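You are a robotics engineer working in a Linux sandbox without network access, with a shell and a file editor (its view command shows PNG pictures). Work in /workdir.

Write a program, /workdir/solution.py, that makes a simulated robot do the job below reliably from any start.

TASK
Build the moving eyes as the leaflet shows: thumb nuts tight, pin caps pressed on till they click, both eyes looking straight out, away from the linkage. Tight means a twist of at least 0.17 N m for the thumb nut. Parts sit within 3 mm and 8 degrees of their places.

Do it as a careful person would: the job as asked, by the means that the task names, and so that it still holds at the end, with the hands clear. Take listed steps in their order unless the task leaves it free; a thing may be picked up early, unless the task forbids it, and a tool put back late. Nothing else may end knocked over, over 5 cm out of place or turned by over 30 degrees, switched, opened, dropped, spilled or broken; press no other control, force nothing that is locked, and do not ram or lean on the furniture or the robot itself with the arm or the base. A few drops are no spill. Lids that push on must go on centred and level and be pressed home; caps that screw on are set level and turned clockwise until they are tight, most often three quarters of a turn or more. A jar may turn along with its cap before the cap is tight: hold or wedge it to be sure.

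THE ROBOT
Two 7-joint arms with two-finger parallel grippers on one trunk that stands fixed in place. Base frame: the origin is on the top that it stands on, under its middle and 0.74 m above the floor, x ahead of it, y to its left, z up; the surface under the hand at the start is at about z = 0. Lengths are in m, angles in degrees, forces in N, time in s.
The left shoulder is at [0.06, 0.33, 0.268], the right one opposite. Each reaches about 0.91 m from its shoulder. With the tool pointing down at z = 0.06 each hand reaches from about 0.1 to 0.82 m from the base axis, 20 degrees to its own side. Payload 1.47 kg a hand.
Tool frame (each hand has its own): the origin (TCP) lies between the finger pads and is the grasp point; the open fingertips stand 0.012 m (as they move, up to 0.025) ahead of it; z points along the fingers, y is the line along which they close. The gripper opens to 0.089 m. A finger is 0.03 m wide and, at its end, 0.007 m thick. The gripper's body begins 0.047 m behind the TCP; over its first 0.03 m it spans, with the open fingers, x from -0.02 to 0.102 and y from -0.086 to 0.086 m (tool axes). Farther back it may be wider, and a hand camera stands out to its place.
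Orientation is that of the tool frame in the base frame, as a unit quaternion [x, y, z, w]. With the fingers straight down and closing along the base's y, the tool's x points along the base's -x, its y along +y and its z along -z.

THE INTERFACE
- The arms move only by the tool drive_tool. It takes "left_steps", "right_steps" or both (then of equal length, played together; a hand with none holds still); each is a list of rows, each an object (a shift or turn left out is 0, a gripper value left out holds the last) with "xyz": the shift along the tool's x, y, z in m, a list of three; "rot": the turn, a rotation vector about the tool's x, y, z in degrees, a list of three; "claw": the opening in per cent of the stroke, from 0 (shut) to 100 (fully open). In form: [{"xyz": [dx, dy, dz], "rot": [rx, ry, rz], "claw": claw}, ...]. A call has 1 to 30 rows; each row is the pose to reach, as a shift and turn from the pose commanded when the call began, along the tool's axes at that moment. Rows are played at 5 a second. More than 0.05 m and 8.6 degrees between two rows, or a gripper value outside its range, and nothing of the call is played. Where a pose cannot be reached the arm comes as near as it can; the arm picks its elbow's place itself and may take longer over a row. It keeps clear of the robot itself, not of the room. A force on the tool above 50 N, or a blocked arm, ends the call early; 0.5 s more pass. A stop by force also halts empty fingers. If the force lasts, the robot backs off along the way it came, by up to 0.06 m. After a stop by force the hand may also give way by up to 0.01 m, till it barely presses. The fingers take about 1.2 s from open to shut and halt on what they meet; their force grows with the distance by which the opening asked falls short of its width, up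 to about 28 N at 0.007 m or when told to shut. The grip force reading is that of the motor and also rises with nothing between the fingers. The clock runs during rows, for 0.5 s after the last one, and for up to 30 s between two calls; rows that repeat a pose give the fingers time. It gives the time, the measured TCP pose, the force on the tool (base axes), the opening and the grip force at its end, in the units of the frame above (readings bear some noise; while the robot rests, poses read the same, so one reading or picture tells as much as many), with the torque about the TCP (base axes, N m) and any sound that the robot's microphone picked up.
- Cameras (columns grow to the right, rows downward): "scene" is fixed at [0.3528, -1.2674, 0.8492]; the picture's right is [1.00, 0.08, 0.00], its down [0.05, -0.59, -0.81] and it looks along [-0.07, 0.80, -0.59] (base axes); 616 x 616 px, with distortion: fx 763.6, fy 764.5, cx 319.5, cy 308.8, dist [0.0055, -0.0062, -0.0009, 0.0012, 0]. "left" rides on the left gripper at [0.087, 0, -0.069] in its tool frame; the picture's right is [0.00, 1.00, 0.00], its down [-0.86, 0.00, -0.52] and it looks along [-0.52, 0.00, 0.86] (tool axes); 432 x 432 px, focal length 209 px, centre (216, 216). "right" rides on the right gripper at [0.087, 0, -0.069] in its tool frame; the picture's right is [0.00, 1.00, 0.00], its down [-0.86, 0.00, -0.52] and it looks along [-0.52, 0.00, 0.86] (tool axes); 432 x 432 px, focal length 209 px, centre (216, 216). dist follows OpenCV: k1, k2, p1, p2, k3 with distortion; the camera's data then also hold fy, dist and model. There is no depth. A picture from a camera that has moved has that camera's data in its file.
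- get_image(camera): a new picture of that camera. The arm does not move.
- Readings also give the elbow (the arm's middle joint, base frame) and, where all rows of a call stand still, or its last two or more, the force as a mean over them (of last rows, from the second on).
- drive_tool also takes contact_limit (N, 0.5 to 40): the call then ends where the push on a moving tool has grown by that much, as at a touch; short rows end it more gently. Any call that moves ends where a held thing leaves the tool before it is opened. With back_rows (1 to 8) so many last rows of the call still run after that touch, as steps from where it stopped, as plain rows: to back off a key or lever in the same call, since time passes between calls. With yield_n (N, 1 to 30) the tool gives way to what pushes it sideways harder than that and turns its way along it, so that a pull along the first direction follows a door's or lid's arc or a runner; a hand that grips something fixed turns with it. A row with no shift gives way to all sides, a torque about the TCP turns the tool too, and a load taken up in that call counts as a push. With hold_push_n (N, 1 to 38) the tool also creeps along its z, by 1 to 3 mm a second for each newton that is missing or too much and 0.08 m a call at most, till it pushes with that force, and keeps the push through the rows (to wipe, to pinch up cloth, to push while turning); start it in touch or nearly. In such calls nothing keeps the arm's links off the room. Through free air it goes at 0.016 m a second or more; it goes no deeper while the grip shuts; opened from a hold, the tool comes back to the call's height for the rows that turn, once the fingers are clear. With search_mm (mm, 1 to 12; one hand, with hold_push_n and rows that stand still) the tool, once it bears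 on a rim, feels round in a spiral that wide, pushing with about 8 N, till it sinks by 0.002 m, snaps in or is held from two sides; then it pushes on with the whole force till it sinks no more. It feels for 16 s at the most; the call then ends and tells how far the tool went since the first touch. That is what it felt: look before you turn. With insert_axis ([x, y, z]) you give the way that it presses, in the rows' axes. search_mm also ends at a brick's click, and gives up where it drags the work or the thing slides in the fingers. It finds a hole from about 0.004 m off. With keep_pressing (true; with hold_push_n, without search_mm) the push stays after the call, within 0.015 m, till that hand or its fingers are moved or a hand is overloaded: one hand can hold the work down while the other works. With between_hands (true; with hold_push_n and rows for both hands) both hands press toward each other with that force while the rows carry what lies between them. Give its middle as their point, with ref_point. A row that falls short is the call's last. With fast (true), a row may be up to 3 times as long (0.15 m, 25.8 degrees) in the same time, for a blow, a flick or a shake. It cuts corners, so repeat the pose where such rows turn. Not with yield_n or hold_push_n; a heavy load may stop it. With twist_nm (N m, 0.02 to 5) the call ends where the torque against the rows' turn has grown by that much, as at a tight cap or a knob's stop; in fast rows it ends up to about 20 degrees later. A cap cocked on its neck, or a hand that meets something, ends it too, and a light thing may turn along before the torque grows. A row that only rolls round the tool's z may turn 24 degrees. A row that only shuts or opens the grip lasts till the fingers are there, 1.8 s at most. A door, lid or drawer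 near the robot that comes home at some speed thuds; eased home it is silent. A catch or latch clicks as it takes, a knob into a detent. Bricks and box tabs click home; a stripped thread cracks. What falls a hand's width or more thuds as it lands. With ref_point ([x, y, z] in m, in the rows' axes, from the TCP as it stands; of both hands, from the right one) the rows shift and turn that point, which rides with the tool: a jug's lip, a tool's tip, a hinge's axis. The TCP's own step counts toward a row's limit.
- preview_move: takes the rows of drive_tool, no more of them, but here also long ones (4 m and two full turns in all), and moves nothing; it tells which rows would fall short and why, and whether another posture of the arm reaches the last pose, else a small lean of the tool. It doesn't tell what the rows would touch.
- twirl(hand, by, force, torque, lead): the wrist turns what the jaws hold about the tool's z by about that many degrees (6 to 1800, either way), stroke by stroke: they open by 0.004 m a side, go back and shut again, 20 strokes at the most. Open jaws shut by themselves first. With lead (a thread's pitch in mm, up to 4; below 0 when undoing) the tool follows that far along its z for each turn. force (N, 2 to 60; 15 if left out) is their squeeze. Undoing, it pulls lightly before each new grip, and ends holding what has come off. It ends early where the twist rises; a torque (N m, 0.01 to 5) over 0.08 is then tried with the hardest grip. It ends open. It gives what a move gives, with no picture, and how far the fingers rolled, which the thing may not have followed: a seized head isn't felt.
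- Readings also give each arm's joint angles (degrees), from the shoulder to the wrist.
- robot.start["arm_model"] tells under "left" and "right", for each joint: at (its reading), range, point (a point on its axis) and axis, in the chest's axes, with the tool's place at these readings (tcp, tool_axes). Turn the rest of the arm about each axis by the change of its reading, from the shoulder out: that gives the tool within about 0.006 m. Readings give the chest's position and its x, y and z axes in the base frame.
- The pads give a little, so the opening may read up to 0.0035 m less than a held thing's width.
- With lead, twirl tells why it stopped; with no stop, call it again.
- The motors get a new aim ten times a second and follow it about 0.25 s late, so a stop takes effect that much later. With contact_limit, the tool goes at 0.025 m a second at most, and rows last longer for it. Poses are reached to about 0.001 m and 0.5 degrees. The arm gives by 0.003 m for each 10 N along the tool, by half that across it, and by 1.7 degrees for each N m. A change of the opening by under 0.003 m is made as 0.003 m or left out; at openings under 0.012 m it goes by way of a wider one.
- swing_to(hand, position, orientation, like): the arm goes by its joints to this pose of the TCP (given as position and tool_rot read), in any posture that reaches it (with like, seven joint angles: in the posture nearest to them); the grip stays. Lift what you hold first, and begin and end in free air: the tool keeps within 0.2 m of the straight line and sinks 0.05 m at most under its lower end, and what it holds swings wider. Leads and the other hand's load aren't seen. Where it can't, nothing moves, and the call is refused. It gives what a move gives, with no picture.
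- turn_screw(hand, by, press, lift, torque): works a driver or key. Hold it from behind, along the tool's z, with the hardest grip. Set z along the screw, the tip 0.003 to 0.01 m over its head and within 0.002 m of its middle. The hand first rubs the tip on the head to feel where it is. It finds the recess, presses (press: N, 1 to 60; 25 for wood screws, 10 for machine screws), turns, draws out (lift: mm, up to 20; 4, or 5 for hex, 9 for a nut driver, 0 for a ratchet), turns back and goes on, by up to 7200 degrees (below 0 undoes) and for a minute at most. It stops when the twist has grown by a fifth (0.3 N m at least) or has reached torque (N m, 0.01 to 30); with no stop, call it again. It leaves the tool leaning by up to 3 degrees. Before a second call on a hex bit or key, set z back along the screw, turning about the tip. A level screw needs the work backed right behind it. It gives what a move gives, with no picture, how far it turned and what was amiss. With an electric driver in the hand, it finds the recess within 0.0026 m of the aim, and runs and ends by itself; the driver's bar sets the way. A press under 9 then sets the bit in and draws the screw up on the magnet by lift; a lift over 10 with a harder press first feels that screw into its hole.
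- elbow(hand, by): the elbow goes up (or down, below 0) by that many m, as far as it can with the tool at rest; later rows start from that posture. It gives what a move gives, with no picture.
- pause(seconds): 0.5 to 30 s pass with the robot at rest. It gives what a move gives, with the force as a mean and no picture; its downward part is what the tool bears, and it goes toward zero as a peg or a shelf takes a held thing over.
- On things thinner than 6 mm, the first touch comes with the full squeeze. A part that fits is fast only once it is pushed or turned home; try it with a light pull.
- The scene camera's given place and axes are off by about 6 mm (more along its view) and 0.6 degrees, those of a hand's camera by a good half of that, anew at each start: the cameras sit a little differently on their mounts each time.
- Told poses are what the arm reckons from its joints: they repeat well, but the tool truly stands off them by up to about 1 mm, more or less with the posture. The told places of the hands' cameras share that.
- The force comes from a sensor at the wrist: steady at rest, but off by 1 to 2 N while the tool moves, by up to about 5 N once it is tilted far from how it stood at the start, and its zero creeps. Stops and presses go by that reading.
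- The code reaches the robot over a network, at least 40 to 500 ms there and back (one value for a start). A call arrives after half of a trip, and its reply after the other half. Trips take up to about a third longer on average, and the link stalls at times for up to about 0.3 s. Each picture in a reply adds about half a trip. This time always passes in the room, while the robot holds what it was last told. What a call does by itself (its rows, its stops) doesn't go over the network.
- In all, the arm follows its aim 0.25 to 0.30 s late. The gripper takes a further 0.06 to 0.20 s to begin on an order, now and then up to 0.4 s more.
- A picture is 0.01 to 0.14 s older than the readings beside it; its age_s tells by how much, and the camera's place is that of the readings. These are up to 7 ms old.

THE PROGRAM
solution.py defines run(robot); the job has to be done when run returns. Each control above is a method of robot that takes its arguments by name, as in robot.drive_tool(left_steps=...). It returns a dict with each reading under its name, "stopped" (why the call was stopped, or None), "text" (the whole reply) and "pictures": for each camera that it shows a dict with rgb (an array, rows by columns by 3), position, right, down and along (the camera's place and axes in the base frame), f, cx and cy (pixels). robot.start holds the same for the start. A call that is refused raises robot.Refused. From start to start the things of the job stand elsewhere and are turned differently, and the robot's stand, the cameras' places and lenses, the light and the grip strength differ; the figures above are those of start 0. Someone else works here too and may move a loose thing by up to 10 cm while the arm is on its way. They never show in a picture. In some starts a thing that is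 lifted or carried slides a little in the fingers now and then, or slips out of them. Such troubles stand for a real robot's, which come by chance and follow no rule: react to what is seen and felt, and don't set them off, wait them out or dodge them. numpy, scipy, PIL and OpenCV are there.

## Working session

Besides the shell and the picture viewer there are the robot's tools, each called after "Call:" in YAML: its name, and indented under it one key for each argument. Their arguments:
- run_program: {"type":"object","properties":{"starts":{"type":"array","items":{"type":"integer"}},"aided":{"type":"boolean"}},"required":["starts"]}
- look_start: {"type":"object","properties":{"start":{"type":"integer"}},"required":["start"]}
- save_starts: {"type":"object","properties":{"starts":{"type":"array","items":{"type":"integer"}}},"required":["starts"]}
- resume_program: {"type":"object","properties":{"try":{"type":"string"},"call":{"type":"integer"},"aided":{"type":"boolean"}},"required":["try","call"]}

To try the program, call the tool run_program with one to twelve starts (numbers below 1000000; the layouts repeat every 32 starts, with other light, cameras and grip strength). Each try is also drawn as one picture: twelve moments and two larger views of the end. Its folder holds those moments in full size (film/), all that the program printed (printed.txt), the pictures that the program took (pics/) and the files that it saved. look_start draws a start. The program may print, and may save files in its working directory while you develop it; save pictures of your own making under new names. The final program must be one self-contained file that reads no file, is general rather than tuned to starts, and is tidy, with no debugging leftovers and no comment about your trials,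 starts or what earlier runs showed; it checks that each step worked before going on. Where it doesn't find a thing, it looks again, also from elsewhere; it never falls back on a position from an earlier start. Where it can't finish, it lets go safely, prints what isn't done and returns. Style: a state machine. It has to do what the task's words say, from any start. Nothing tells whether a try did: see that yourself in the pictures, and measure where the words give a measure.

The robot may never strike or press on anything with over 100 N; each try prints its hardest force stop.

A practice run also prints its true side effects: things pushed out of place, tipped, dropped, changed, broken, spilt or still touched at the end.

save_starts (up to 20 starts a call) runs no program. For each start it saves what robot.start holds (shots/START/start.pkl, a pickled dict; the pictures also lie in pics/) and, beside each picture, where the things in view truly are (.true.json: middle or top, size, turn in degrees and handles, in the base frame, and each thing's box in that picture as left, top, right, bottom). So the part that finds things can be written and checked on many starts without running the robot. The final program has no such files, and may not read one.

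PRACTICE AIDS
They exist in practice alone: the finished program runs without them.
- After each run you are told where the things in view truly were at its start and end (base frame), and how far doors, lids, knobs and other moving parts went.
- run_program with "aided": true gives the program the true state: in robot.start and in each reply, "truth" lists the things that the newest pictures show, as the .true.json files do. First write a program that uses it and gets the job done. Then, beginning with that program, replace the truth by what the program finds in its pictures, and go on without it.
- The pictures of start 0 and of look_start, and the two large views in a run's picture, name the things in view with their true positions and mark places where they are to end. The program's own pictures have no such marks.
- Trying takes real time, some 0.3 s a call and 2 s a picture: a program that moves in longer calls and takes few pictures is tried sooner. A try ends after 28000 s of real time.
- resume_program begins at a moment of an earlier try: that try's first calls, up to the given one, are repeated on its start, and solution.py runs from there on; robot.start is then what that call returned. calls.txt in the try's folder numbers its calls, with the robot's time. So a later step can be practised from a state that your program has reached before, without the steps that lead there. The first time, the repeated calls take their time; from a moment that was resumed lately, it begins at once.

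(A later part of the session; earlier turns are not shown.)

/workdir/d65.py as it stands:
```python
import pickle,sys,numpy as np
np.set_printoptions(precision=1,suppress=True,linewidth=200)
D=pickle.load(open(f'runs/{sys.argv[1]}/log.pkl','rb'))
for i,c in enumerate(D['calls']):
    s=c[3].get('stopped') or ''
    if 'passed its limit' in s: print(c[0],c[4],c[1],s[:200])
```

```bash
cd /workdir; ls; wc -l src/*; PYTHONPATH=. python3 d65.py 046_start182 | tail -20
```

```text
__pycache__
build.sh
d1.py
d10.py
d11.py
d12.py
d13.py
d14.py
d15.py
d16.py
d17.py
d18.py
d19.py
d2.py
d20.py
d21.py
d22.py
d23.py
d24.py
d25.py
d26.py
d27.py
d28.py
d29.py
d3.py
d30.py
d31.py
d32.py
d33.py
d34.py
d35.py
d36.py
d37.py
d38.py
d39.py
d4.py
d40.py
d41.py
d42.py
d43.py
d44.py
d45.py
d46.py
d47.py
d48.py
d49.py
d5.py
d50.py
d51.py
d52.py
d53.py
d54.py
d55.py
d56.py
d57.py
d58.py
d59.py
d6.py
d60.py
d61.py
d62.py
d63.py
d64.py
d65.py
d66.py
d67.py
d68.py
d69.py
d7.py
d70.py
d71.py
d72.py
d73.py
d74.py
d75.py
d76.py
d77.py
d78.py
d79.py
d8.py
d80.py
d9.py
dev.py
drop.py
e1.py
e10.py
e11.py
e12.py
e13.py
e2.py
e3.py
e4.py
e5.py
e6.py
e7.py
e8.py
e9.py
err.py
err_lib.py
ev.py
fake.py
ins.py
k.py
lib0.py
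m1.py
m2.py
m3.py
m4.py
m5.py
mk.sh
mkexp.py
mkres.py
p_.py
pics
pm.py
quiet.txt
rec.py
rec_job.py
rec_plain.py
runs
shots
show.py
solution.py
src
start0
t.py
tile.py
tmp
truth.py
x1.py
xlib.py
   105 src/a_base.py
   116 src/b_arm.py
   162 src/c_shapes.py
   179 src/d_models.py
   241 src/e_vision.py
    62 src/f_room.py
   140 src/g_rig.py
   193 src/h_motion.py
    86 src/i_find.py
   158 src/j_table.py
   190 src/k_bench.py
   261 src/ka_stray.py
   300 src/l_plan.py
   164 src/la_rescue.py
   738 src/m_job.py
  3095 total
1526 1:hunt swing_to stopped (right hand): the force on the tool passed its limit at 90 N (the readings are from after the stop); the commanded pose is now the measured one
```

```bash
cd /workdir; cat runs/046_start182/printed.txt | tail -30; PYTHONPATH=. python3 ev.py 046_start182 '^1[2-6]:' | cut -c1-220 | head -80
```

```text
The second nut is tight.
The first nut is tight.
crank, grasp: the crank wheel is not where it was
tie bar's cap, carry: the part slipped out of the right hand
The first nut is no longer seen in its place.
The second nut is no longer seen in its place.
The strap is no longer seen in its place.
Giving up: no motor strap was found within reach.
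Not done: strap, first nut, second nut, tie bar's cap, crank's cap, first eye, second eye.
real 2426s robot 2825s calls 1653 pics 359
12:choose n517-517 v116-116 real1 cpu1 dt0 l turn180 lean0 hold0 st120 sc0.87 [ 0.218 -0.011]  
12:approach n517-521 v116-117 real3 cpu0 dt4 
12:grasp n521-526 v117-118 real6 cpu0 dt8 
12:carry n526-530 v118-119 real4 cpu0 dt3 
12:aim n530-533 v119-120 real3 cpu0 dt4 
12:insert n533-534 v120-120 real8 cpu0 dt2 
12:release n534-536 v120-120 real8 cpu0 dt2 
12:press n536-549 v120-120 real37 cpu0 dt14 
12:verify n549-550 v120-121 real1 cpu0 dt0 
13:choose n550-550 v121-121 real1 cpu1 dt0 r turn105 lean0 hold0 st30 sc0.98 [0.289 0.061]  
13:approach n550-561 v121-122 real10 cpu1 dt18 
13:grasp n561-566 v122-123 real5 cpu0 dt8 
13:carry n566-567 v123-123 real1 cpu0 dt2 Trouble('the part slipped out of the right hand')
13:recover n567-569 v123-124 real1 cpu0 dt1 
13:choose n569-569 v124-124 real0 cpu0 dt0 r turn105 lean0 hold0 st30 sc0.98 [0.288 0.061]  
13:hunt n569-582 v124-127 real20 cpu7 dt20 
13:rescue n582-589 v127-127 real17 cpu3 dt24 
13:set_down n589-600 v127-128 real24 cpu0 dt23 
13:choose n600-600 v128-128 real0 cpu0 dt0 r turnNone leanNone holdNone stNone sc0.25 [0.302 0.035] [0.32 0.25] 
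13:hunt n600-618 v128-131 real19 cpu4 dt27 
13:rescue n618-626 v131-131 real15 cpu1 dt22 
13:set_down n626-635 v131-132 real15 cpu0 dt14 
13:choose n635-635 v132-132 real0 cpu0 dt0 r turnNone leanNone holdNone stNone sc0.21 [0.313 0.248] [0.32 0.23] 
13:hunt n635-652 v132-135 real19 cpu3 dt27 
13:choose n652-652 v135-135 real0 cpu0 dt0 r turnNone leanNone holdNone stNone sc0.21 [0.313 0.248] [0.32 0.23] 
13:hunt n652-659 v135-136 real7 cpu1 dt12 
13:choose n659-659 v136-136 real0 cpu0 dt0 r turnNone leanNone holdNone stNone sc0.21 [0.313 0.248] [0.32 0.23] 
13:hunt n659-671 v136-139 real11 cpu2 dt14 
13:choose n671-671 v139-139 real0 cpu0 dt0 r turnNone leanNone holdNone stNone sc0.21 [0.313 0.248] [0.32 0.23] 
13:hunt n671-683 v139-142 real13 cpu2 dt17 
13:choose n683-683 v142-142 real0 cpu0 dt0 r turnNone leanNone holdNone stNone sc0.21 [0.313 0.248] [0.32 0.23] 
13:hunt n683-707 v142-145 real29 cpu4 dt40 
13:choose n707-707 v145-145 real0 cpu0 dt0 r turnNone leanNone holdNone stNone sc0.21 [0.313 0.248] [0.32 0.23] 
13:hunt n707-718 v145-148 real16 cpu6 dt16 
13:choose n718-718 v148-148 real0 cpu0 dt0 r turnNone leanNone holdNone stNone sc0.21 [0.313 0.248] [0.32 0.23] 
13:hunt n718-730 v148-151 real15 cpu2 dt21 
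13:choose n730-730 v151-151 real0 cpu0 dt0 r turnNone leanNone holdNone stNone sc0.21 [0.313 0.248] [0.32 0.23] 
13:hunt n730-743 v151-154 real15 cpu4 dt19 
13:choose n743-743 v154-154 real0 cpu0 dt0 r turnNone leanNone holdNone stNone sc0.21 [0.313 0.248] [0.32 0.23] 
13:inspect n743-756 v154-157 real31 cpu3 dt20 
```

```bash
cd /workdir; cat src/m_job.py
```

```text
# ---------------------------------------------------------------- the job

TIGHT = 0.25            # N m
LEAST_TIGHT = 0.19      # N m, for fingers too weak to hold more
MOST_SWING = 2.4        # degrees
THREAD_PITCH = 1.0      # mm
MOST_PRESS = 44.0       # N
TRIES_PER_STEP = 20
LOOKS_PER_SEARCH = 18
PROBES = ((0, 0, 0), (0.8, 0, 0), (-0.8, 0, 0), (0, 0.7, 0), (0, -0.7, 0), (0, 0, 1), (0, 0, -1), (1.6, 0, 0), (-1.6, 0, 0),
          (0.8, 0.7, 0), (-0.8, -0.7, 0), (0.8, -0.7, 0), (-0.8, 0.7, 0))      # mm along and across the fingers, degrees
SLIDES = (*itertools.product((0, -3, 3), (0, 3, 6)), (-6, 0), (6, 0))          # mm along the tool's x and z


class GiveUp(Exception):
    """The job cannot be finished."""


State = enum.Enum("State", "ORIENT FIND_PLATE CALIBRATE REVIEW SURVEY CHOOSE SEARCH APPROACH GRASP SET_DOWN CARRY AIM INSERT "
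                           "RUN_DOWN RELEASE PRESS VERIFY TIGHTEN RECOVER HUNT RESCUE DRAG RESUME INSPECT SQUARE RETIRE END")


class Job:
    """The state machine: each state is the method of its name and returns the next state."""

    def __init__(self, robot):
        self.rig = Rig(robot)
        self.mover = Mover(self.rig)
        self.bench = self.planner = self.scout = None
        self.first_views = []
        self.uncalibrated = list(HANDS)
        self.move = self.in_hand = self.missing = None
        self.slack_nuts = [step.name for step in STEPS if step.kind is NUT]
        self.tries = self.looks = self.insertions = self.presses = 0
        self.nut_gap = NUT.proud
        self.doubtful, self.doubts = False, collections.Counter()
        self.misgivings = {}        # for each kind that has gone missing, how often it may yet be taken to stand on its head

    def run(self):
        state = State.ORIENT
        while state is not State.END:
            try:
                state = getattr(self, state.name.lower())()
            except (Trouble, ArithmeticError, ValueError) as trouble:
                print(f"{self.step.name if self.step else 'end'}, {state.name.lower()}: {trouble}")
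                if isinstance(trouble, NoWay) and self.planner:
                    self.planner.failures.append((trouble.hand, trouble.goal))
                self.tries += 1
                state = State.RECOVER if self.tries <= TRIES_PER_STEP + 3 else State.RETIRE
            except GiveUp as reason:
                print(f"Giving up: {reason}.")
                state = State.RETIRE
        undone = [step.name for step in STEPS if self.bench is None or step.name not in self.bench.fitted]
        print("Not done: " + ", ".join(undone) + "." if undone else "The moving eyes are built.")

    # ------------------------------------------------------------ helpers

    @property
    def step(self):
        """The first step of the leaflet that is not done."""
        return next((step for step in STEPS if self.bench is None or step.name not in self.bench.fitted), None)

    @property
    def hand(self):
        return self.move.hand

    @property
    def tool(self):
        return self.rig.tool(self.hand)

    def held(self):
        """The part in the hand as a list of (shape, pose)."""
        return [] if self.in_hand is None else [(self.move.part.kind.shape, self.tool @ self.in_hand)]

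    def hold(self, in_hand):
        """Notes the pose of the part in the tool's frame, or None for an empty hand."""
        self.in_hand = in_hand
        points = [] if in_hand is None else carry(in_hand, self.move.part.kind.outline)
        self.mover.loads[self.hand] = np.reshape(points, (-1, 3))

    def travel(self, hand, goal, *onward):
        self.mover.room, self.mover.clutter, self.mover.work = self.bench.room, self.bench.clutter(), self.bench.assembly()
        self.mover.travel(hand, goal, *onward)

    def reach_for(self, move):
        """Brings the hand before a part, with the fingers open as far as it needs."""
        if self.rig.width(move.hand) > move.opening + 3 * MM:
            self.rig.grip(move.hand, move.opening)
        self.travel(move.hand, backed(move.pick, APPROACH), move.pick)
        if self.rig.width(move.hand) < move.opening - 1.5 * MM:
            self.rig.grip(move.hand, move.opening)

    def look_round(self, hand):
        """Takes a picture and learns from it what lies on the table."""
        view = self.rig.look(hand)
        if self.bench.plate is not None and hand not in self.uncalibrated and visible_share(view, self.bench.plate, self.bench.room) > 0.6:
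            self.bench.follow_plate([view], self.held())
        shown = self.bench.take_in(view, self.held())
        self.scout.note(view)
        if self.missing:
            self.missing.note(view)
        self.mover.room = self.bench.room
        return view, shown

    def look_from(self, hand, T):
        """Looks round from a pose with the fingers wide open; None if the hand does not get there."""
        try:
            self.travel(hand, T)
        except NoWay:
            return None
        if self.rig.width(hand) < 0.8 * STROKE:
            self.rig.grip(hand, STROKE)
        return self.look_round(hand)[0]

    def look_at(self, point):
        """Views of a point from up to three sides."""
        options, views = self.scout.close_ups(point), []

        def worth(option):
            hand, T, sight, worth = option
            fresh = min((np.linalg.norm(sight - unit(point - view.eye)) for view in views), default=0.0)
            return worth + min(fresh, 0.9) - 0.3 * apart(self.rig.tool(hand), T)[0]

        for _ in range(9):
            if options and len(views) < 3:
                options.sort(key=worth)
                hand, T, *_ = options.pop()
                views += filter(None, [self.look_from(hand, T)])
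        return views

    def explore(self, least=0.0):
        """Looks from the most telling station that a hand gets to; None if there is none."""
        while station := self.scout.next_station(least):
            if view := self.look_from(*station):
                return view
        return None

    def lower(self, goal, limit, pace=3 * MM, via=()):
        """Moves gently toward a pose until it is reached or the push has grown by the limit; tells whether it touched."""
        pace = max(pace, apart(self.tool, goal)[0] / 25)
        rows = self.rig.rows(self.hand, [*via, *between([self.tool, *via][-1], goal, pace), goal])
        if self.rig.drive(self.hand, rows, contact_limit=limit)["stopped"]:
            self.check_held()
            return True
        if apart(self.tool, goal)[0] > 4 * MM:
            raise NoWay(self.hand, goal)
        return False

    def close_in(self, goal):
        """Brings the open fingers gently round a part."""
        if self.lower(goal, 6) and apart(self.tool, goal)[0] > 2.5 * MM:
            self.planner.failures.append((self.hand, goal))
            raise Trouble("the fingers met something on the way down")

    def rise(self, height):
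        self.rig.line(self.hand, raised(self.tool, height))

    def back_off(self, distance):
        self.rig.line(self.hand, backed(self.tool, distance), 0.025, rest=0)

    def holding(self):
        return self.in_hand is not None and self.rig.width(self.hand) > self.move.width - SQUEEZE + 3.5 * MM

    def check_held(self):
        if self.in_hand is not None and not self.holding():
            raise Trouble(f"the {self.move.part.kind.name} is no longer in the hand")

    def squeeze(self):
        """Shuts the fingers on the part; opens them again if what they meet has not its width."""
        self.rig.grip(self.hand, self.move.width - SQUEEZE)
        width = self.rig.width(self.hand)
        if abs(width - self.move.width + MM) > 3.4 * MM:
            self.let_go(self.tool[:3, 3])
            raise Trouble(f"the fingers shut to {width / MM:.1f} mm")

    def let_go(self, point):
        """Opens the fingers. The part counts as missing near a point until it has been seen again."""
        self.hold(None)
        self.missing = Hunt(self.bench, self.move.part.kind, point)
        self.rig.grip(self.hand, max(self.move.width + RELEASE_OPENING, self.rig.width(self.hand) + 4 * MM))

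    def seat(self):
        """The place of the part in the hand, in the base frame."""
        return self.bench.plate @ self.bench.seat(self.step) @ turned(z=self.move.seat_turn)

    def seated_tool(self, turn=0.0):
        """The tool's pose with the held part in its place."""
        seat = self.seat()
        return flat(*seat[:3, 3], yaw_of(seat) + turn) @ inverse(self.in_hand)

    # ------------------------------------------------------------ getting to know the bench

    def orient(self):
        """Finds the plane of the leaflets, and with it the wall, from small steps of both cameras."""
        points = np.zeros((0, 3))
        for roll in (0, 70, 70, 70):
            for hand in HANDS:
                start = self.rig.tool(hand)
                if roll:
                    start = start @ turned(z=-roll * np.sign(self.rig.robot.start[hand + "_joint angles"][6]))
                    start = pose(self.first_views[3 * HANDS.index(hand)].tool[:3, 3], start[:3, :3])
                    self.rig.line(hand, start)
                back = unit((self.rig.arms[hand].shoulder - start[:3, 3]) * [1, 1, 0])
                views = [self.rig.look(hand)]
                for k in (1, 2):
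                    self.rig.line(hand, pose(k * (0.022 * back + 0.015 * UP)) @ start)
                    views.append(self.rig.look(hand))
                points = np.vstack([points, corner_points(views)])
                self.first_views += views
            floor, count = leaning_plane(points, np.arange(-200, 20, 0.5), 5 * MM)
            if count >= 25:
                break
        else:
            raise GiveUp("the leaflet is not to be seen")
        self.first_views = self.first_views[2::3]
        self.lay_out(floor, None)
        return State.FIND_PLATE

    def lay_out(self, floor, plate):
        """Starts the picture of the bench afresh from the first views."""
        tints = {hand: table_tint([view for view in self.first_views if view.hand == hand], floor) for hand in HANDS}
        self.bench = Bench(floor, tints, [np.zeros(3)] + [arm.shoulder for arm in self.rig.arms.values()])
        self.bench.plate, self.mover.room = plate, self.bench.room
        self.planner, self.scout = Planner(self.mover, self.bench), Scout(self.mover, self.bench)

    def find_plate(self):
        """Looks for the plate, in the first pictures and then from elsewhere."""
        views = self.first_views if self.bench.plate is None else []
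        looks = itertools.chain(views, (self.explore() for _ in range(LOOKS_PER_SEARCH)))
        found = (find_plate(view, self.bench.room, self.bench.fitted.values()) for view in looks if view)
        self.bench.plate = next((T for T in found if T is not None), None)
        if self.bench.plate is None:
            raise GiveUp("the plate is not to be seen")
        for view in views:
            self.bench.take_in(view)
        return State.CALIBRATE if self.uncalibrated else State.CHOOSE

    def calibrate(self):
        """Learns how a hand's camera sits on its mount by looking at the plate from several sides."""
        hand, centre = self.uncalibrated[0], self.bench.plate[:3, 3]
        arm, views = self.rig.arms[hand], []
        radius, bearing = arm.polar(centre)
        middle = flat(*arm.shoulder[:2], 0, bearing) @ flat(np.clip(radius, 0.3, 0.62))
        rolls = np.array([45, 135, 225, 315])[::1 if self.rig.joints(hand)[6] > 0 else -1]
        for roll, (ahead, aside, height) in zip(rolls, ((-0.03, 0.07, 0.23), (0.03, 0, 0.14), (-0.03, -0.07, 0.21), (0.03, 0, 0.13))):
            for shift, turn, lift in itertools.product((0, 0.06, 0.12), (0, 25, -25), (0, 0.06)):
                T = middle @ flat(yaw=roll + turn) @ downward(ahead + shift, aside, height + lift)
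                if self.planner.comfort(hand, T, STROKE, self.bench.clutter(), 0.03) > 0.3:
                    with contextlib.suppress(NoWay):
                        self.travel(hand, T)
                        views.append(self.look_round(hand)[0])
                        break
        views = [view for view in views if visible_share(view, self.bench.plate, self.bench.room) > 0.5]
        if len(views) >= 2:
            mount, plate, support = calibrate(views, self.bench.plate, self.bench.room)
            if support < 0.7 - 0.05 * self.tries:
                self.tries += 1
                if self.tries > 5:
                    raise GiveUp("the plate does not look as it should")
                return State.FIND_PLATE
            self.rig.mounts[hand], self.bench.plate = mount, plate
            self.first_views += views
        self.uncalibrated.remove(hand)
        return State.CALIBRATE if self.uncalibrated else State.REVIEW

    def review(self):
        """Goes through the pictures taken so far once more, now that the cameras' mounts are known."""
        for view in self.first_views:
            view.mount = self.rig.mounts[view.hand]
        self.lay_out(foot_line(self.first_views, self.bench.tints, self.bench.floor), self.bench.plate)
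        for view in self.first_views:
            self.bench.take_in(view)
            self.scout.note(view)
        return State.SURVEY

    def survey(self):
        """Looks over the table until little of it is unseen."""
        return State.SURVEY if self.explore(least=5.0) else State.CHOOSE

    # ------------------------------------------------------------ fetching a part

    def choose(self):
        """Picks a part, a hand and a grasp for the next step."""
        if self.tries > TRIES_PER_STEP:
            raise GiveUp("too many tries have failed")
        if self.missing:
            return State.HUNT
        if self.doubtful:
            return State.INSPECT
        if self.step is None:
            return State.RETIRE
        if self.slack_nuts and all(name in self.bench.fitted for name in self.slack_nuts):
            return State.TIGHTEN
        self.move = self.planner.choose(self.step)
        return State.APPROACH if self.move else State.SEARCH

    def search(self):
        """Looks again for a part that is missing or seems out of reach: where one was seen, all over, and lastly for a fallen one."""
        self.looks += 1
        kind, centre = self.step.kind, self.bench.plate[:3, 3]
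        seen = [part for part in self.bench.loose if part.kind is kind]
        if self.looks == 1:
            seen += [part for part in self.bench.sightings if part.kind is kind and part.merit > 0.55]
        for part in seen:
            if self.looks <= 4 or (part.merit > 0.55 and self.looks % 2):
                self.scout.doubt(part.pose[:3, 3], 0.08)
        if self.looks == 5:
            self.scout.doubt(centre, 0.5)
        if self.looks == LOOKS_PER_SEARCH - 4:
            self.missing = Hunt(self.bench, kind, centre)
        elif self.looks > LOOKS_PER_SEARCH or not self.explore():
            raise GiveUp(f"no {kind.name} was found within reach")
< truncated lines 315-445 >
...st())
            elif self.tool[2, 3] - goal[2, 3] > 2 * MM:
                self.lower(raised(goal, -3 * MM), 10, MM)
            if self.tool[2, 3] - goal[2, 3] < (0.4 if kind is NUT else 2.2) * MM:
                self.nut_gap = NUT.proud
                return State.RUN_DOWN if kind is NUT else State.RELEASE
        self.insertions += 1
        self.rise(self.seated_tool()[2, 3] + (kind.entry + 12) * MM - self.tool[2, 3])
        if self.insertions >= 3:
            raise Trouble(f"the {kind.name} does not go down")
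        return State.CARRY

    def stroke_length(self):
        return self.planner.stroke(self.hand, self.tool, self.rig.joints(self.hand))[1]

    def stroke(self, degrees, torque=TIGHT, force=15):
        """Turns the nut between the fingers by one stroke and rolls the open hand back; tells whether it is tight."""
        start = self.tool
        stopped = self.rig.call("twirl", hand=self.hand, by=degrees, lead=THREAD_PITCH, torque=torque, force=force)["stopped"] or ""
        if stopped and "torque asked" not in stopped:
            raise Trouble(f"the nut does not turn as it should: {stopped}")
        back = wrap(yaw_of(self.tool) - yaw_of(start) + 90) - 90
        count = max(1, math.ceil(abs(back) / 22))
        self.rig.drive(self.hand, [{"rot": [0, 0, back * k / count]} for k in range(1, count + 1)])
        return bool(stopped)

    def run_down(self):
        """Turns the nut down until it nearly touches the strap, which would tip under a single tight nut.

        The gap is reckoned from the turns, as long as the pictures roughly agree.
        """
        self.hold(None)
        self.missing = Hunt(self.bench, NUT, self.tool[:3, 3])
        length = self.stroke_length()
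        for _ in range(40):
            degrees = min(length, 360 * (self.nut_gap - 0.4) / THREAD_PITCH)
            if self.nut_gap < 0.7 or self.stroke(degrees):
                return State.RELEASE
            self.nut_gap -= THREAD_PITCH * degrees / 360
            view = self.rig.look(self.hand)
            self.bench.follow_plate([view])
            T, support = fit([view], NUT.shape, raised(self.seat(), self.nut_gap * MM), spread(0.5, 0.5, 3, 0.3, 0.3, 0.01))
            if support < 0.3:
                raise Trouble("the nut is not on its stud")
            seen = (T[2, 3] - self.seat()[2, 3]) / MM
            self.nut_gap = np.clip(self.nut_gap, seen - 2.2, seen + 1.2)
        raise Trouble("the nut does not go down its stud")

    def release(self):
        """Opens the fingers and lifts them off the part."""
        kind = self.step.kind
        self.let_go(self.tool[:3, 3])
        self.rise(0.016 if kind is CAP else 0.05)
        return State.PRESS if kind is CAP else State.VERIFY

    def press(self):
        """Presses the cap with the shut fingertips, keeping them over the pin, until it clicks."""
        if self.rig.clicks:
            self.rise(0.04)
            return State.VERIFY
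        if self.presses or self.move.lean:
            self.go_over(self.step)
        goal = fingertips_on(raised(self.seat(), CAP.height)[:3, 3], yaw_of(self.tool) + 180, self.move.lean)
        self.rig.line(self.hand, raised(goal, 0.012))
        self.rig.grip(self.hand, 0.0)
        idle = self.rig.force(self.hand)
        self.lower(raised(goal, -2 * MM), 4)
        anchor, pushed = self.tool[:3, 3], np.zeros(3)
        while not self.rig.clicks and (self.rig.force(self.hand) - idle)[2] < MOST_PRESS - 5 and pushed[2] > -0.026:
            step = (anchor - self.tool[:3, 3]) * [1, 1, 0] - 1.5 * MM * UP
            pushed += step
            if self.rig.drive(self.hand, [{"xyz": (step @ self.tool[:3, :3]).tolist()}])["stopped"]:
                break
        depth = self.tool[2, 3] - goal[2, 3]
        self.rig.drive(self.hand, [{"xyz": (k * -pushed / 3 @ self.tool[:3, :3]).tolist()} for k in (1, 2, 3)])
        self.rise(0.04)
        self.presses += 1
        if self.rig.clicks or (self.presses > 2 and abs(depth) < 1.5 * MM):
            return State.VERIFY
        self.planner.failures.append((self.hand, self.move.pick))
        if abs(depth) > 4 * MM or self.presses > 2:
            raise Trouble("the cap did not click")
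        return State.PRESS

    def verify(self):
        """Looks whether the part sits in its place."""
        step, view = self.step, self.rig.look(self.hand)
        if not self.bench.follow_plate([view]):
            raise Trouble("the plate is not where it was")
        T = self.bench.seen_in_place(step, [view], 0.3 if step.kind is CAP else 0.48)
        if T is None:
            raise Trouble(f"the {step.kind.name} is not seen in its place")
        return self.accept(T)

    def accept(self, T):
        """Enters the part of the step as fitted, at the pose at which it was seen."""
        step, T = self.step, inverse(self.bench.plate) @ T
        self.bench.fitted[step.name] = Part(step.kind, flat(*T[:2, 3], step.z * MM, yaw_of(T)))
        self.missing, self.tries, self.looks = None, 0, 0
        self.doubtful |= self.step is None
        self.planner.failures.clear()
        print(f"The {step.name} is in its place.")
        return State.CHOOSE

    def go_over(self, step):
        """Brings an open hand over a nut or cap that is on its pin; returns the tool's pose for gripping it in its place."""
        part = Part(step.kind, self.bench.plate @ self.bench.seat(step))
        moves = []
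        for leans in LEANS[:2]:
            for move in itertools.starmap(Move, itertools.product([0.0], [part], HANDS, [0], range(0, 360, 30), leans)):
                way = np.dot(apart(self.rig.tool(move.hand), move.pick), (0.3, 0.001))
                moves.append(dataclasses.replace(move, score=self.planner.at_seat(move, part.pose) * (1 - way)))
            self.move = max(moves, key=lambda move: move.score)
            if self.move.score > 0.02:
                break
        self.travel(self.hand, raised(self.move.pick, 0.035), *self.planner.work(self.hand, self.move.pick, step.kind))
        self.rig.grip(self.hand, self.move.opening)
        if not self.bench.follow_plate([self.rig.look(self.hand)]):
            raise Trouble("the plate is not to be seen")
        goal = self.bench.plate @ self.bench.seat(step) @ self.move.grasp
        if apart(goal, self.move.pick)[0] > 0.01:
            raise Trouble("the plate is not where it was")
        return goal

    def tighten(self):
        """Takes hold of a nut that has been run down and turns it until it is tight."""
        name = self.slack_nuts[-1]
        goal = self.go_over(STEP_NAMED[name])
        self.rig.line(self.hand, raised(goal, 0.02))
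        self.close_in(raised(goal, 0.5 * MM))
        length = self.stroke_length()
        torques = np.interp(range(0, 1800, length), (600, 1500), (TIGHT, LEAST_TIGHT))
        if not any(self.stroke(length, float(torque), 60) for torque in torques):
            raise Trouble(f"the {name} does not get tight")
        self.rise(0.035)
        self.slack_nuts.remove(name)
        print(f"The {name} is tight.")
        return State.CHOOSE

    # ------------------------------------------------------------ troubles and the end

    def recover(self):
        """Gets the hand clear after a trouble and takes stock."""
        if self.bench is None:
            raise GiveUp("the arms do not move")
        if self.uncalibrated:
            return State.FIND_PLATE if self.bench.plate is None else State.CALIBRATE
        if self.move is None:
            return State.CHOOSE
        self.doubtful |= bool(self.bench.fitted) and (self.in_hand is not None or self.missing is not None)
        if self.holding():
            with contextlib.suppress(NoWay):
                self.rise(max(0.0, self.bench.top() + 0.016 - (self.tool @ self.in_hand)[2, 3]))
            spots = [*self.planner.free_spots([self.hand], self.tool[:3, 3]), self.move.part.pose[:3, 3]]
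            moves = [self.planner.set_down(dataclasses.replace(self.move, score=1.0), spot, yaw)
                     for spot in spots for yaw in range(0, 360, 45)]
            self.move = max(moves, key=lambda move: move.score)
            if self.move.score <= 0:
                raise GiveUp("there is no free spot on the table")
            return State.SET_DOWN
        if self.in_hand is not None:
            self.let_go(self.tool[:3, 3])
            self.scout.doubt(self.tool[:3, 3], 0.15)
        if self.tool[2, 3] < 0.11:
            with contextlib.suppress(NoWay):
                self.back_off(min(0.13 - self.tool[2, 3], APPROACH))
        self.look_round(self.hand)
        return State.CHOOSE

    def hunt(self):
        """Examines one place after another for a missing part, and looks farther afield when none is left."""
        hunt, seat = self.missing, self.bench.plate @ self.bench.seat(self.step)
        self.misgivings.setdefault(hunt.kind, 3)
        point = hunt.next_place()
        if point is not None and len(views := self.look_at(point)) > 1:
            hunt.examine(views, point)
            if np.linalg.norm(seat[:2, 3] - point[:2]) < 0.06:
                T = self.bench.seen_in_place(self.step, views, 0.52, hunt.kind.proud)
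                hunt.found = hunt.found if T is None else Part(hunt.kind, T, 1.0)
        if not hunt.sure():
            if hunt.hopeless() or (point is None and not self.explore()):
                self.missing = None
            return State.CHOOSE
        part, seat = hunt.found, self.bench.plate @ self.bench.seat(self.step)
        self.bench.clear(part)
        if tilt_of(part.pose) < 10 and abs(part.pose[2, 3]) < 4 * MM:
            self.bench.note(Part(part.kind, flat(*part.pose[:2, 3], 0, yaw_of(part.pose)), part.merit, 0.25))
            self.missing = None
            return State.CHOOSE
        if apart(part.pose, seat)[0] > (part.kind.proud + 2) * MM or max(tilt_of(part.pose), abs(part.kind.askew(part.pose, seat))) > 6:
            return State.RESCUE
        return State.RESUME if part.kind.proud else self.accept(part.pose)

    def rescue(self):
        """Takes a part that has fallen over or onto the plate, to stand it up on the table."""
        part = self.missing.found
        if self.tries < TRIES_PER_STEP / 2 and overhung(part, self.bench.assembly()) and plan_drag(self.planner, part):
            return State.DRAG
        move = plan_rescue(self.planner, part)
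        if move is None:
            return State.DRAG
        self.move, self.missing = move, Hunt(self.bench, part.kind, part.pose[:3, 3])
        self.reach_for(move)
        self.rig.line(self.hand, backed(move.pick, 0.04))
        self.close_in(move.pick)
        self.squeeze()
        self.hold(inverse(self.tool) @ part.pose)
        if self.lower(raised(backed(self.tool, 0.01), 0.03), 12, 2 * MM):
            self.let_go(part.pose[:3, 3])
            self.planner.failures.append((self.hand, move.pick))
            raise Trouble(f"the fallen {part.kind.name} is caught")
        return State.SET_DOWN

    def drag(self):
        """Draws a fallen part out of a nook in which the fingers have no room beside it."""
        part = self.missing.found
        self.missing, self.doubtful = Hunt(self.bench, part.kind, part.pose[:3, 3]), bool(self.bench.fitted)
        self.tries += 2
        drag = plan_drag(self.planner, part)
        if drag is None:
            raise Trouble(f"the fallen {part.kind.name} is out of reach")
        self.move = drag
        self.travel(self.hand, raised(drag.first, APPROACH), drag.first, drag.last)
        self.rig.grip(self.hand, 0.0)
        self.rig.line(self.hand, raised(drag.first, 0.015))
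        self.planner.failures.append((self.hand, drag.first))
        if self.lower(raised(drag.first, -8 * MM), 3, MM):
            pressing = raised(self.tool, -2 * MM)
            self.lower(raised(drag.last, pressing[2, 3] - drag.last[2, 3]), 20, via=[pressing])
        self.rise(APPROACH)
        return State.CHOOSE

    def resume(self):
        """Goes back to a nut or cap that is on its pin but may not be home."""
        height = self.missing.found.pose[2, 3] - self.step.z * MM
        self.missing = Hunt(self.bench, self.step.kind, self.missing.found.pose[:3, 3])
        if self.step.kind is CAP:
            self.presses, self.rig.clicks = max(self.presses, 1), 0
            return State.PRESS
        goal = self.go_over(self.step)
        self.nut_gap = np.clip(self.nut_gap, height / MM - 1.5, height / MM + 1.2)
        self.rig.line(self.hand, raised(goal, 0.02))
        self.close_in(raised(goal, max(height, 0.5 * MM)))
        return State.RUN_DOWN

    def inspect(self):
        """Looks the assembly over from several sides; a part that is not in its place counts as missing."""
        centre = self.bench.plate[:3, 3]
        views = self.look_at(centre + UP * 0.03)
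        if not views or not self.bench.follow_plate(views):
            self.scout.doubt(centre, 0.2)
            self.tries += 3
            return State.FIND_PLATE
        swing = self.bench.follow_linkage(views) if "tie bar" in self.bench.fitted else 0.0
        for step in self.bench.uncovered():
            if self.doubts[step] < 2 and self.bench.seen_in_place(step, views, 0.4) is None:
                print(f"The {step.name} is no longer seen in its place.")
                self.doubts[step] += 1
                self.missing = Hunt(self.bench, step.kind, (self.bench.plate @ self.bench.fitted.pop(step.name).pose)[:3, 3])
                return State.CHOOSE
        self.doubtful = False
        return State.SQUARE if self.step is None and abs(swing) > MOST_SWING and self.tries < 8 else State.CHOOSE

    def square(self):
        """Takes the tie bar by its cap and shifts it until the eyes look straight out."""
        step, self.doubtful = STEP_NAMED["tie bar's cap"], True
        self.tries += 4
        goal = raised(self.go_over(step), 1.5 * MM)
        self.rig.line(self.hand, raised(goal, 0.015))
        self.close_in(goal)
        self.bench.swing(0.0)
        self.rig.grip(self.hand, self.move.width - SQUEEZE / 2)
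        with contextlib.suppress(Trouble):
            self.lower(raised(self.bench.plate @ self.bench.seat(step) @ self.move.grasp, 1.5 * MM), 8, MM)
        self.rig.grip(self.hand, self.move.opening)
        self.rise(0.04)
        return State.CHOOSE

    def retire(self):
        """Lets go of what is still held, on whatever lies under it, and lifts the hands clear of the work."""
        if self.in_hand is not None:
            with contextlib.suppress(Trouble):
                self.lower(raised(self.tool, -self.tool[2, 3]), 4)
            with contextlib.suppress(Trouble):
                self.let_go(self.tool[:3, 3])
                self.back_off(APPROACH)
        for hand in HANDS if self.bench else ():
            with contextlib.suppress(Trouble):
                self.mover.park(hand)
        return State.END


def run(robot):
    Job(robot).run()
```

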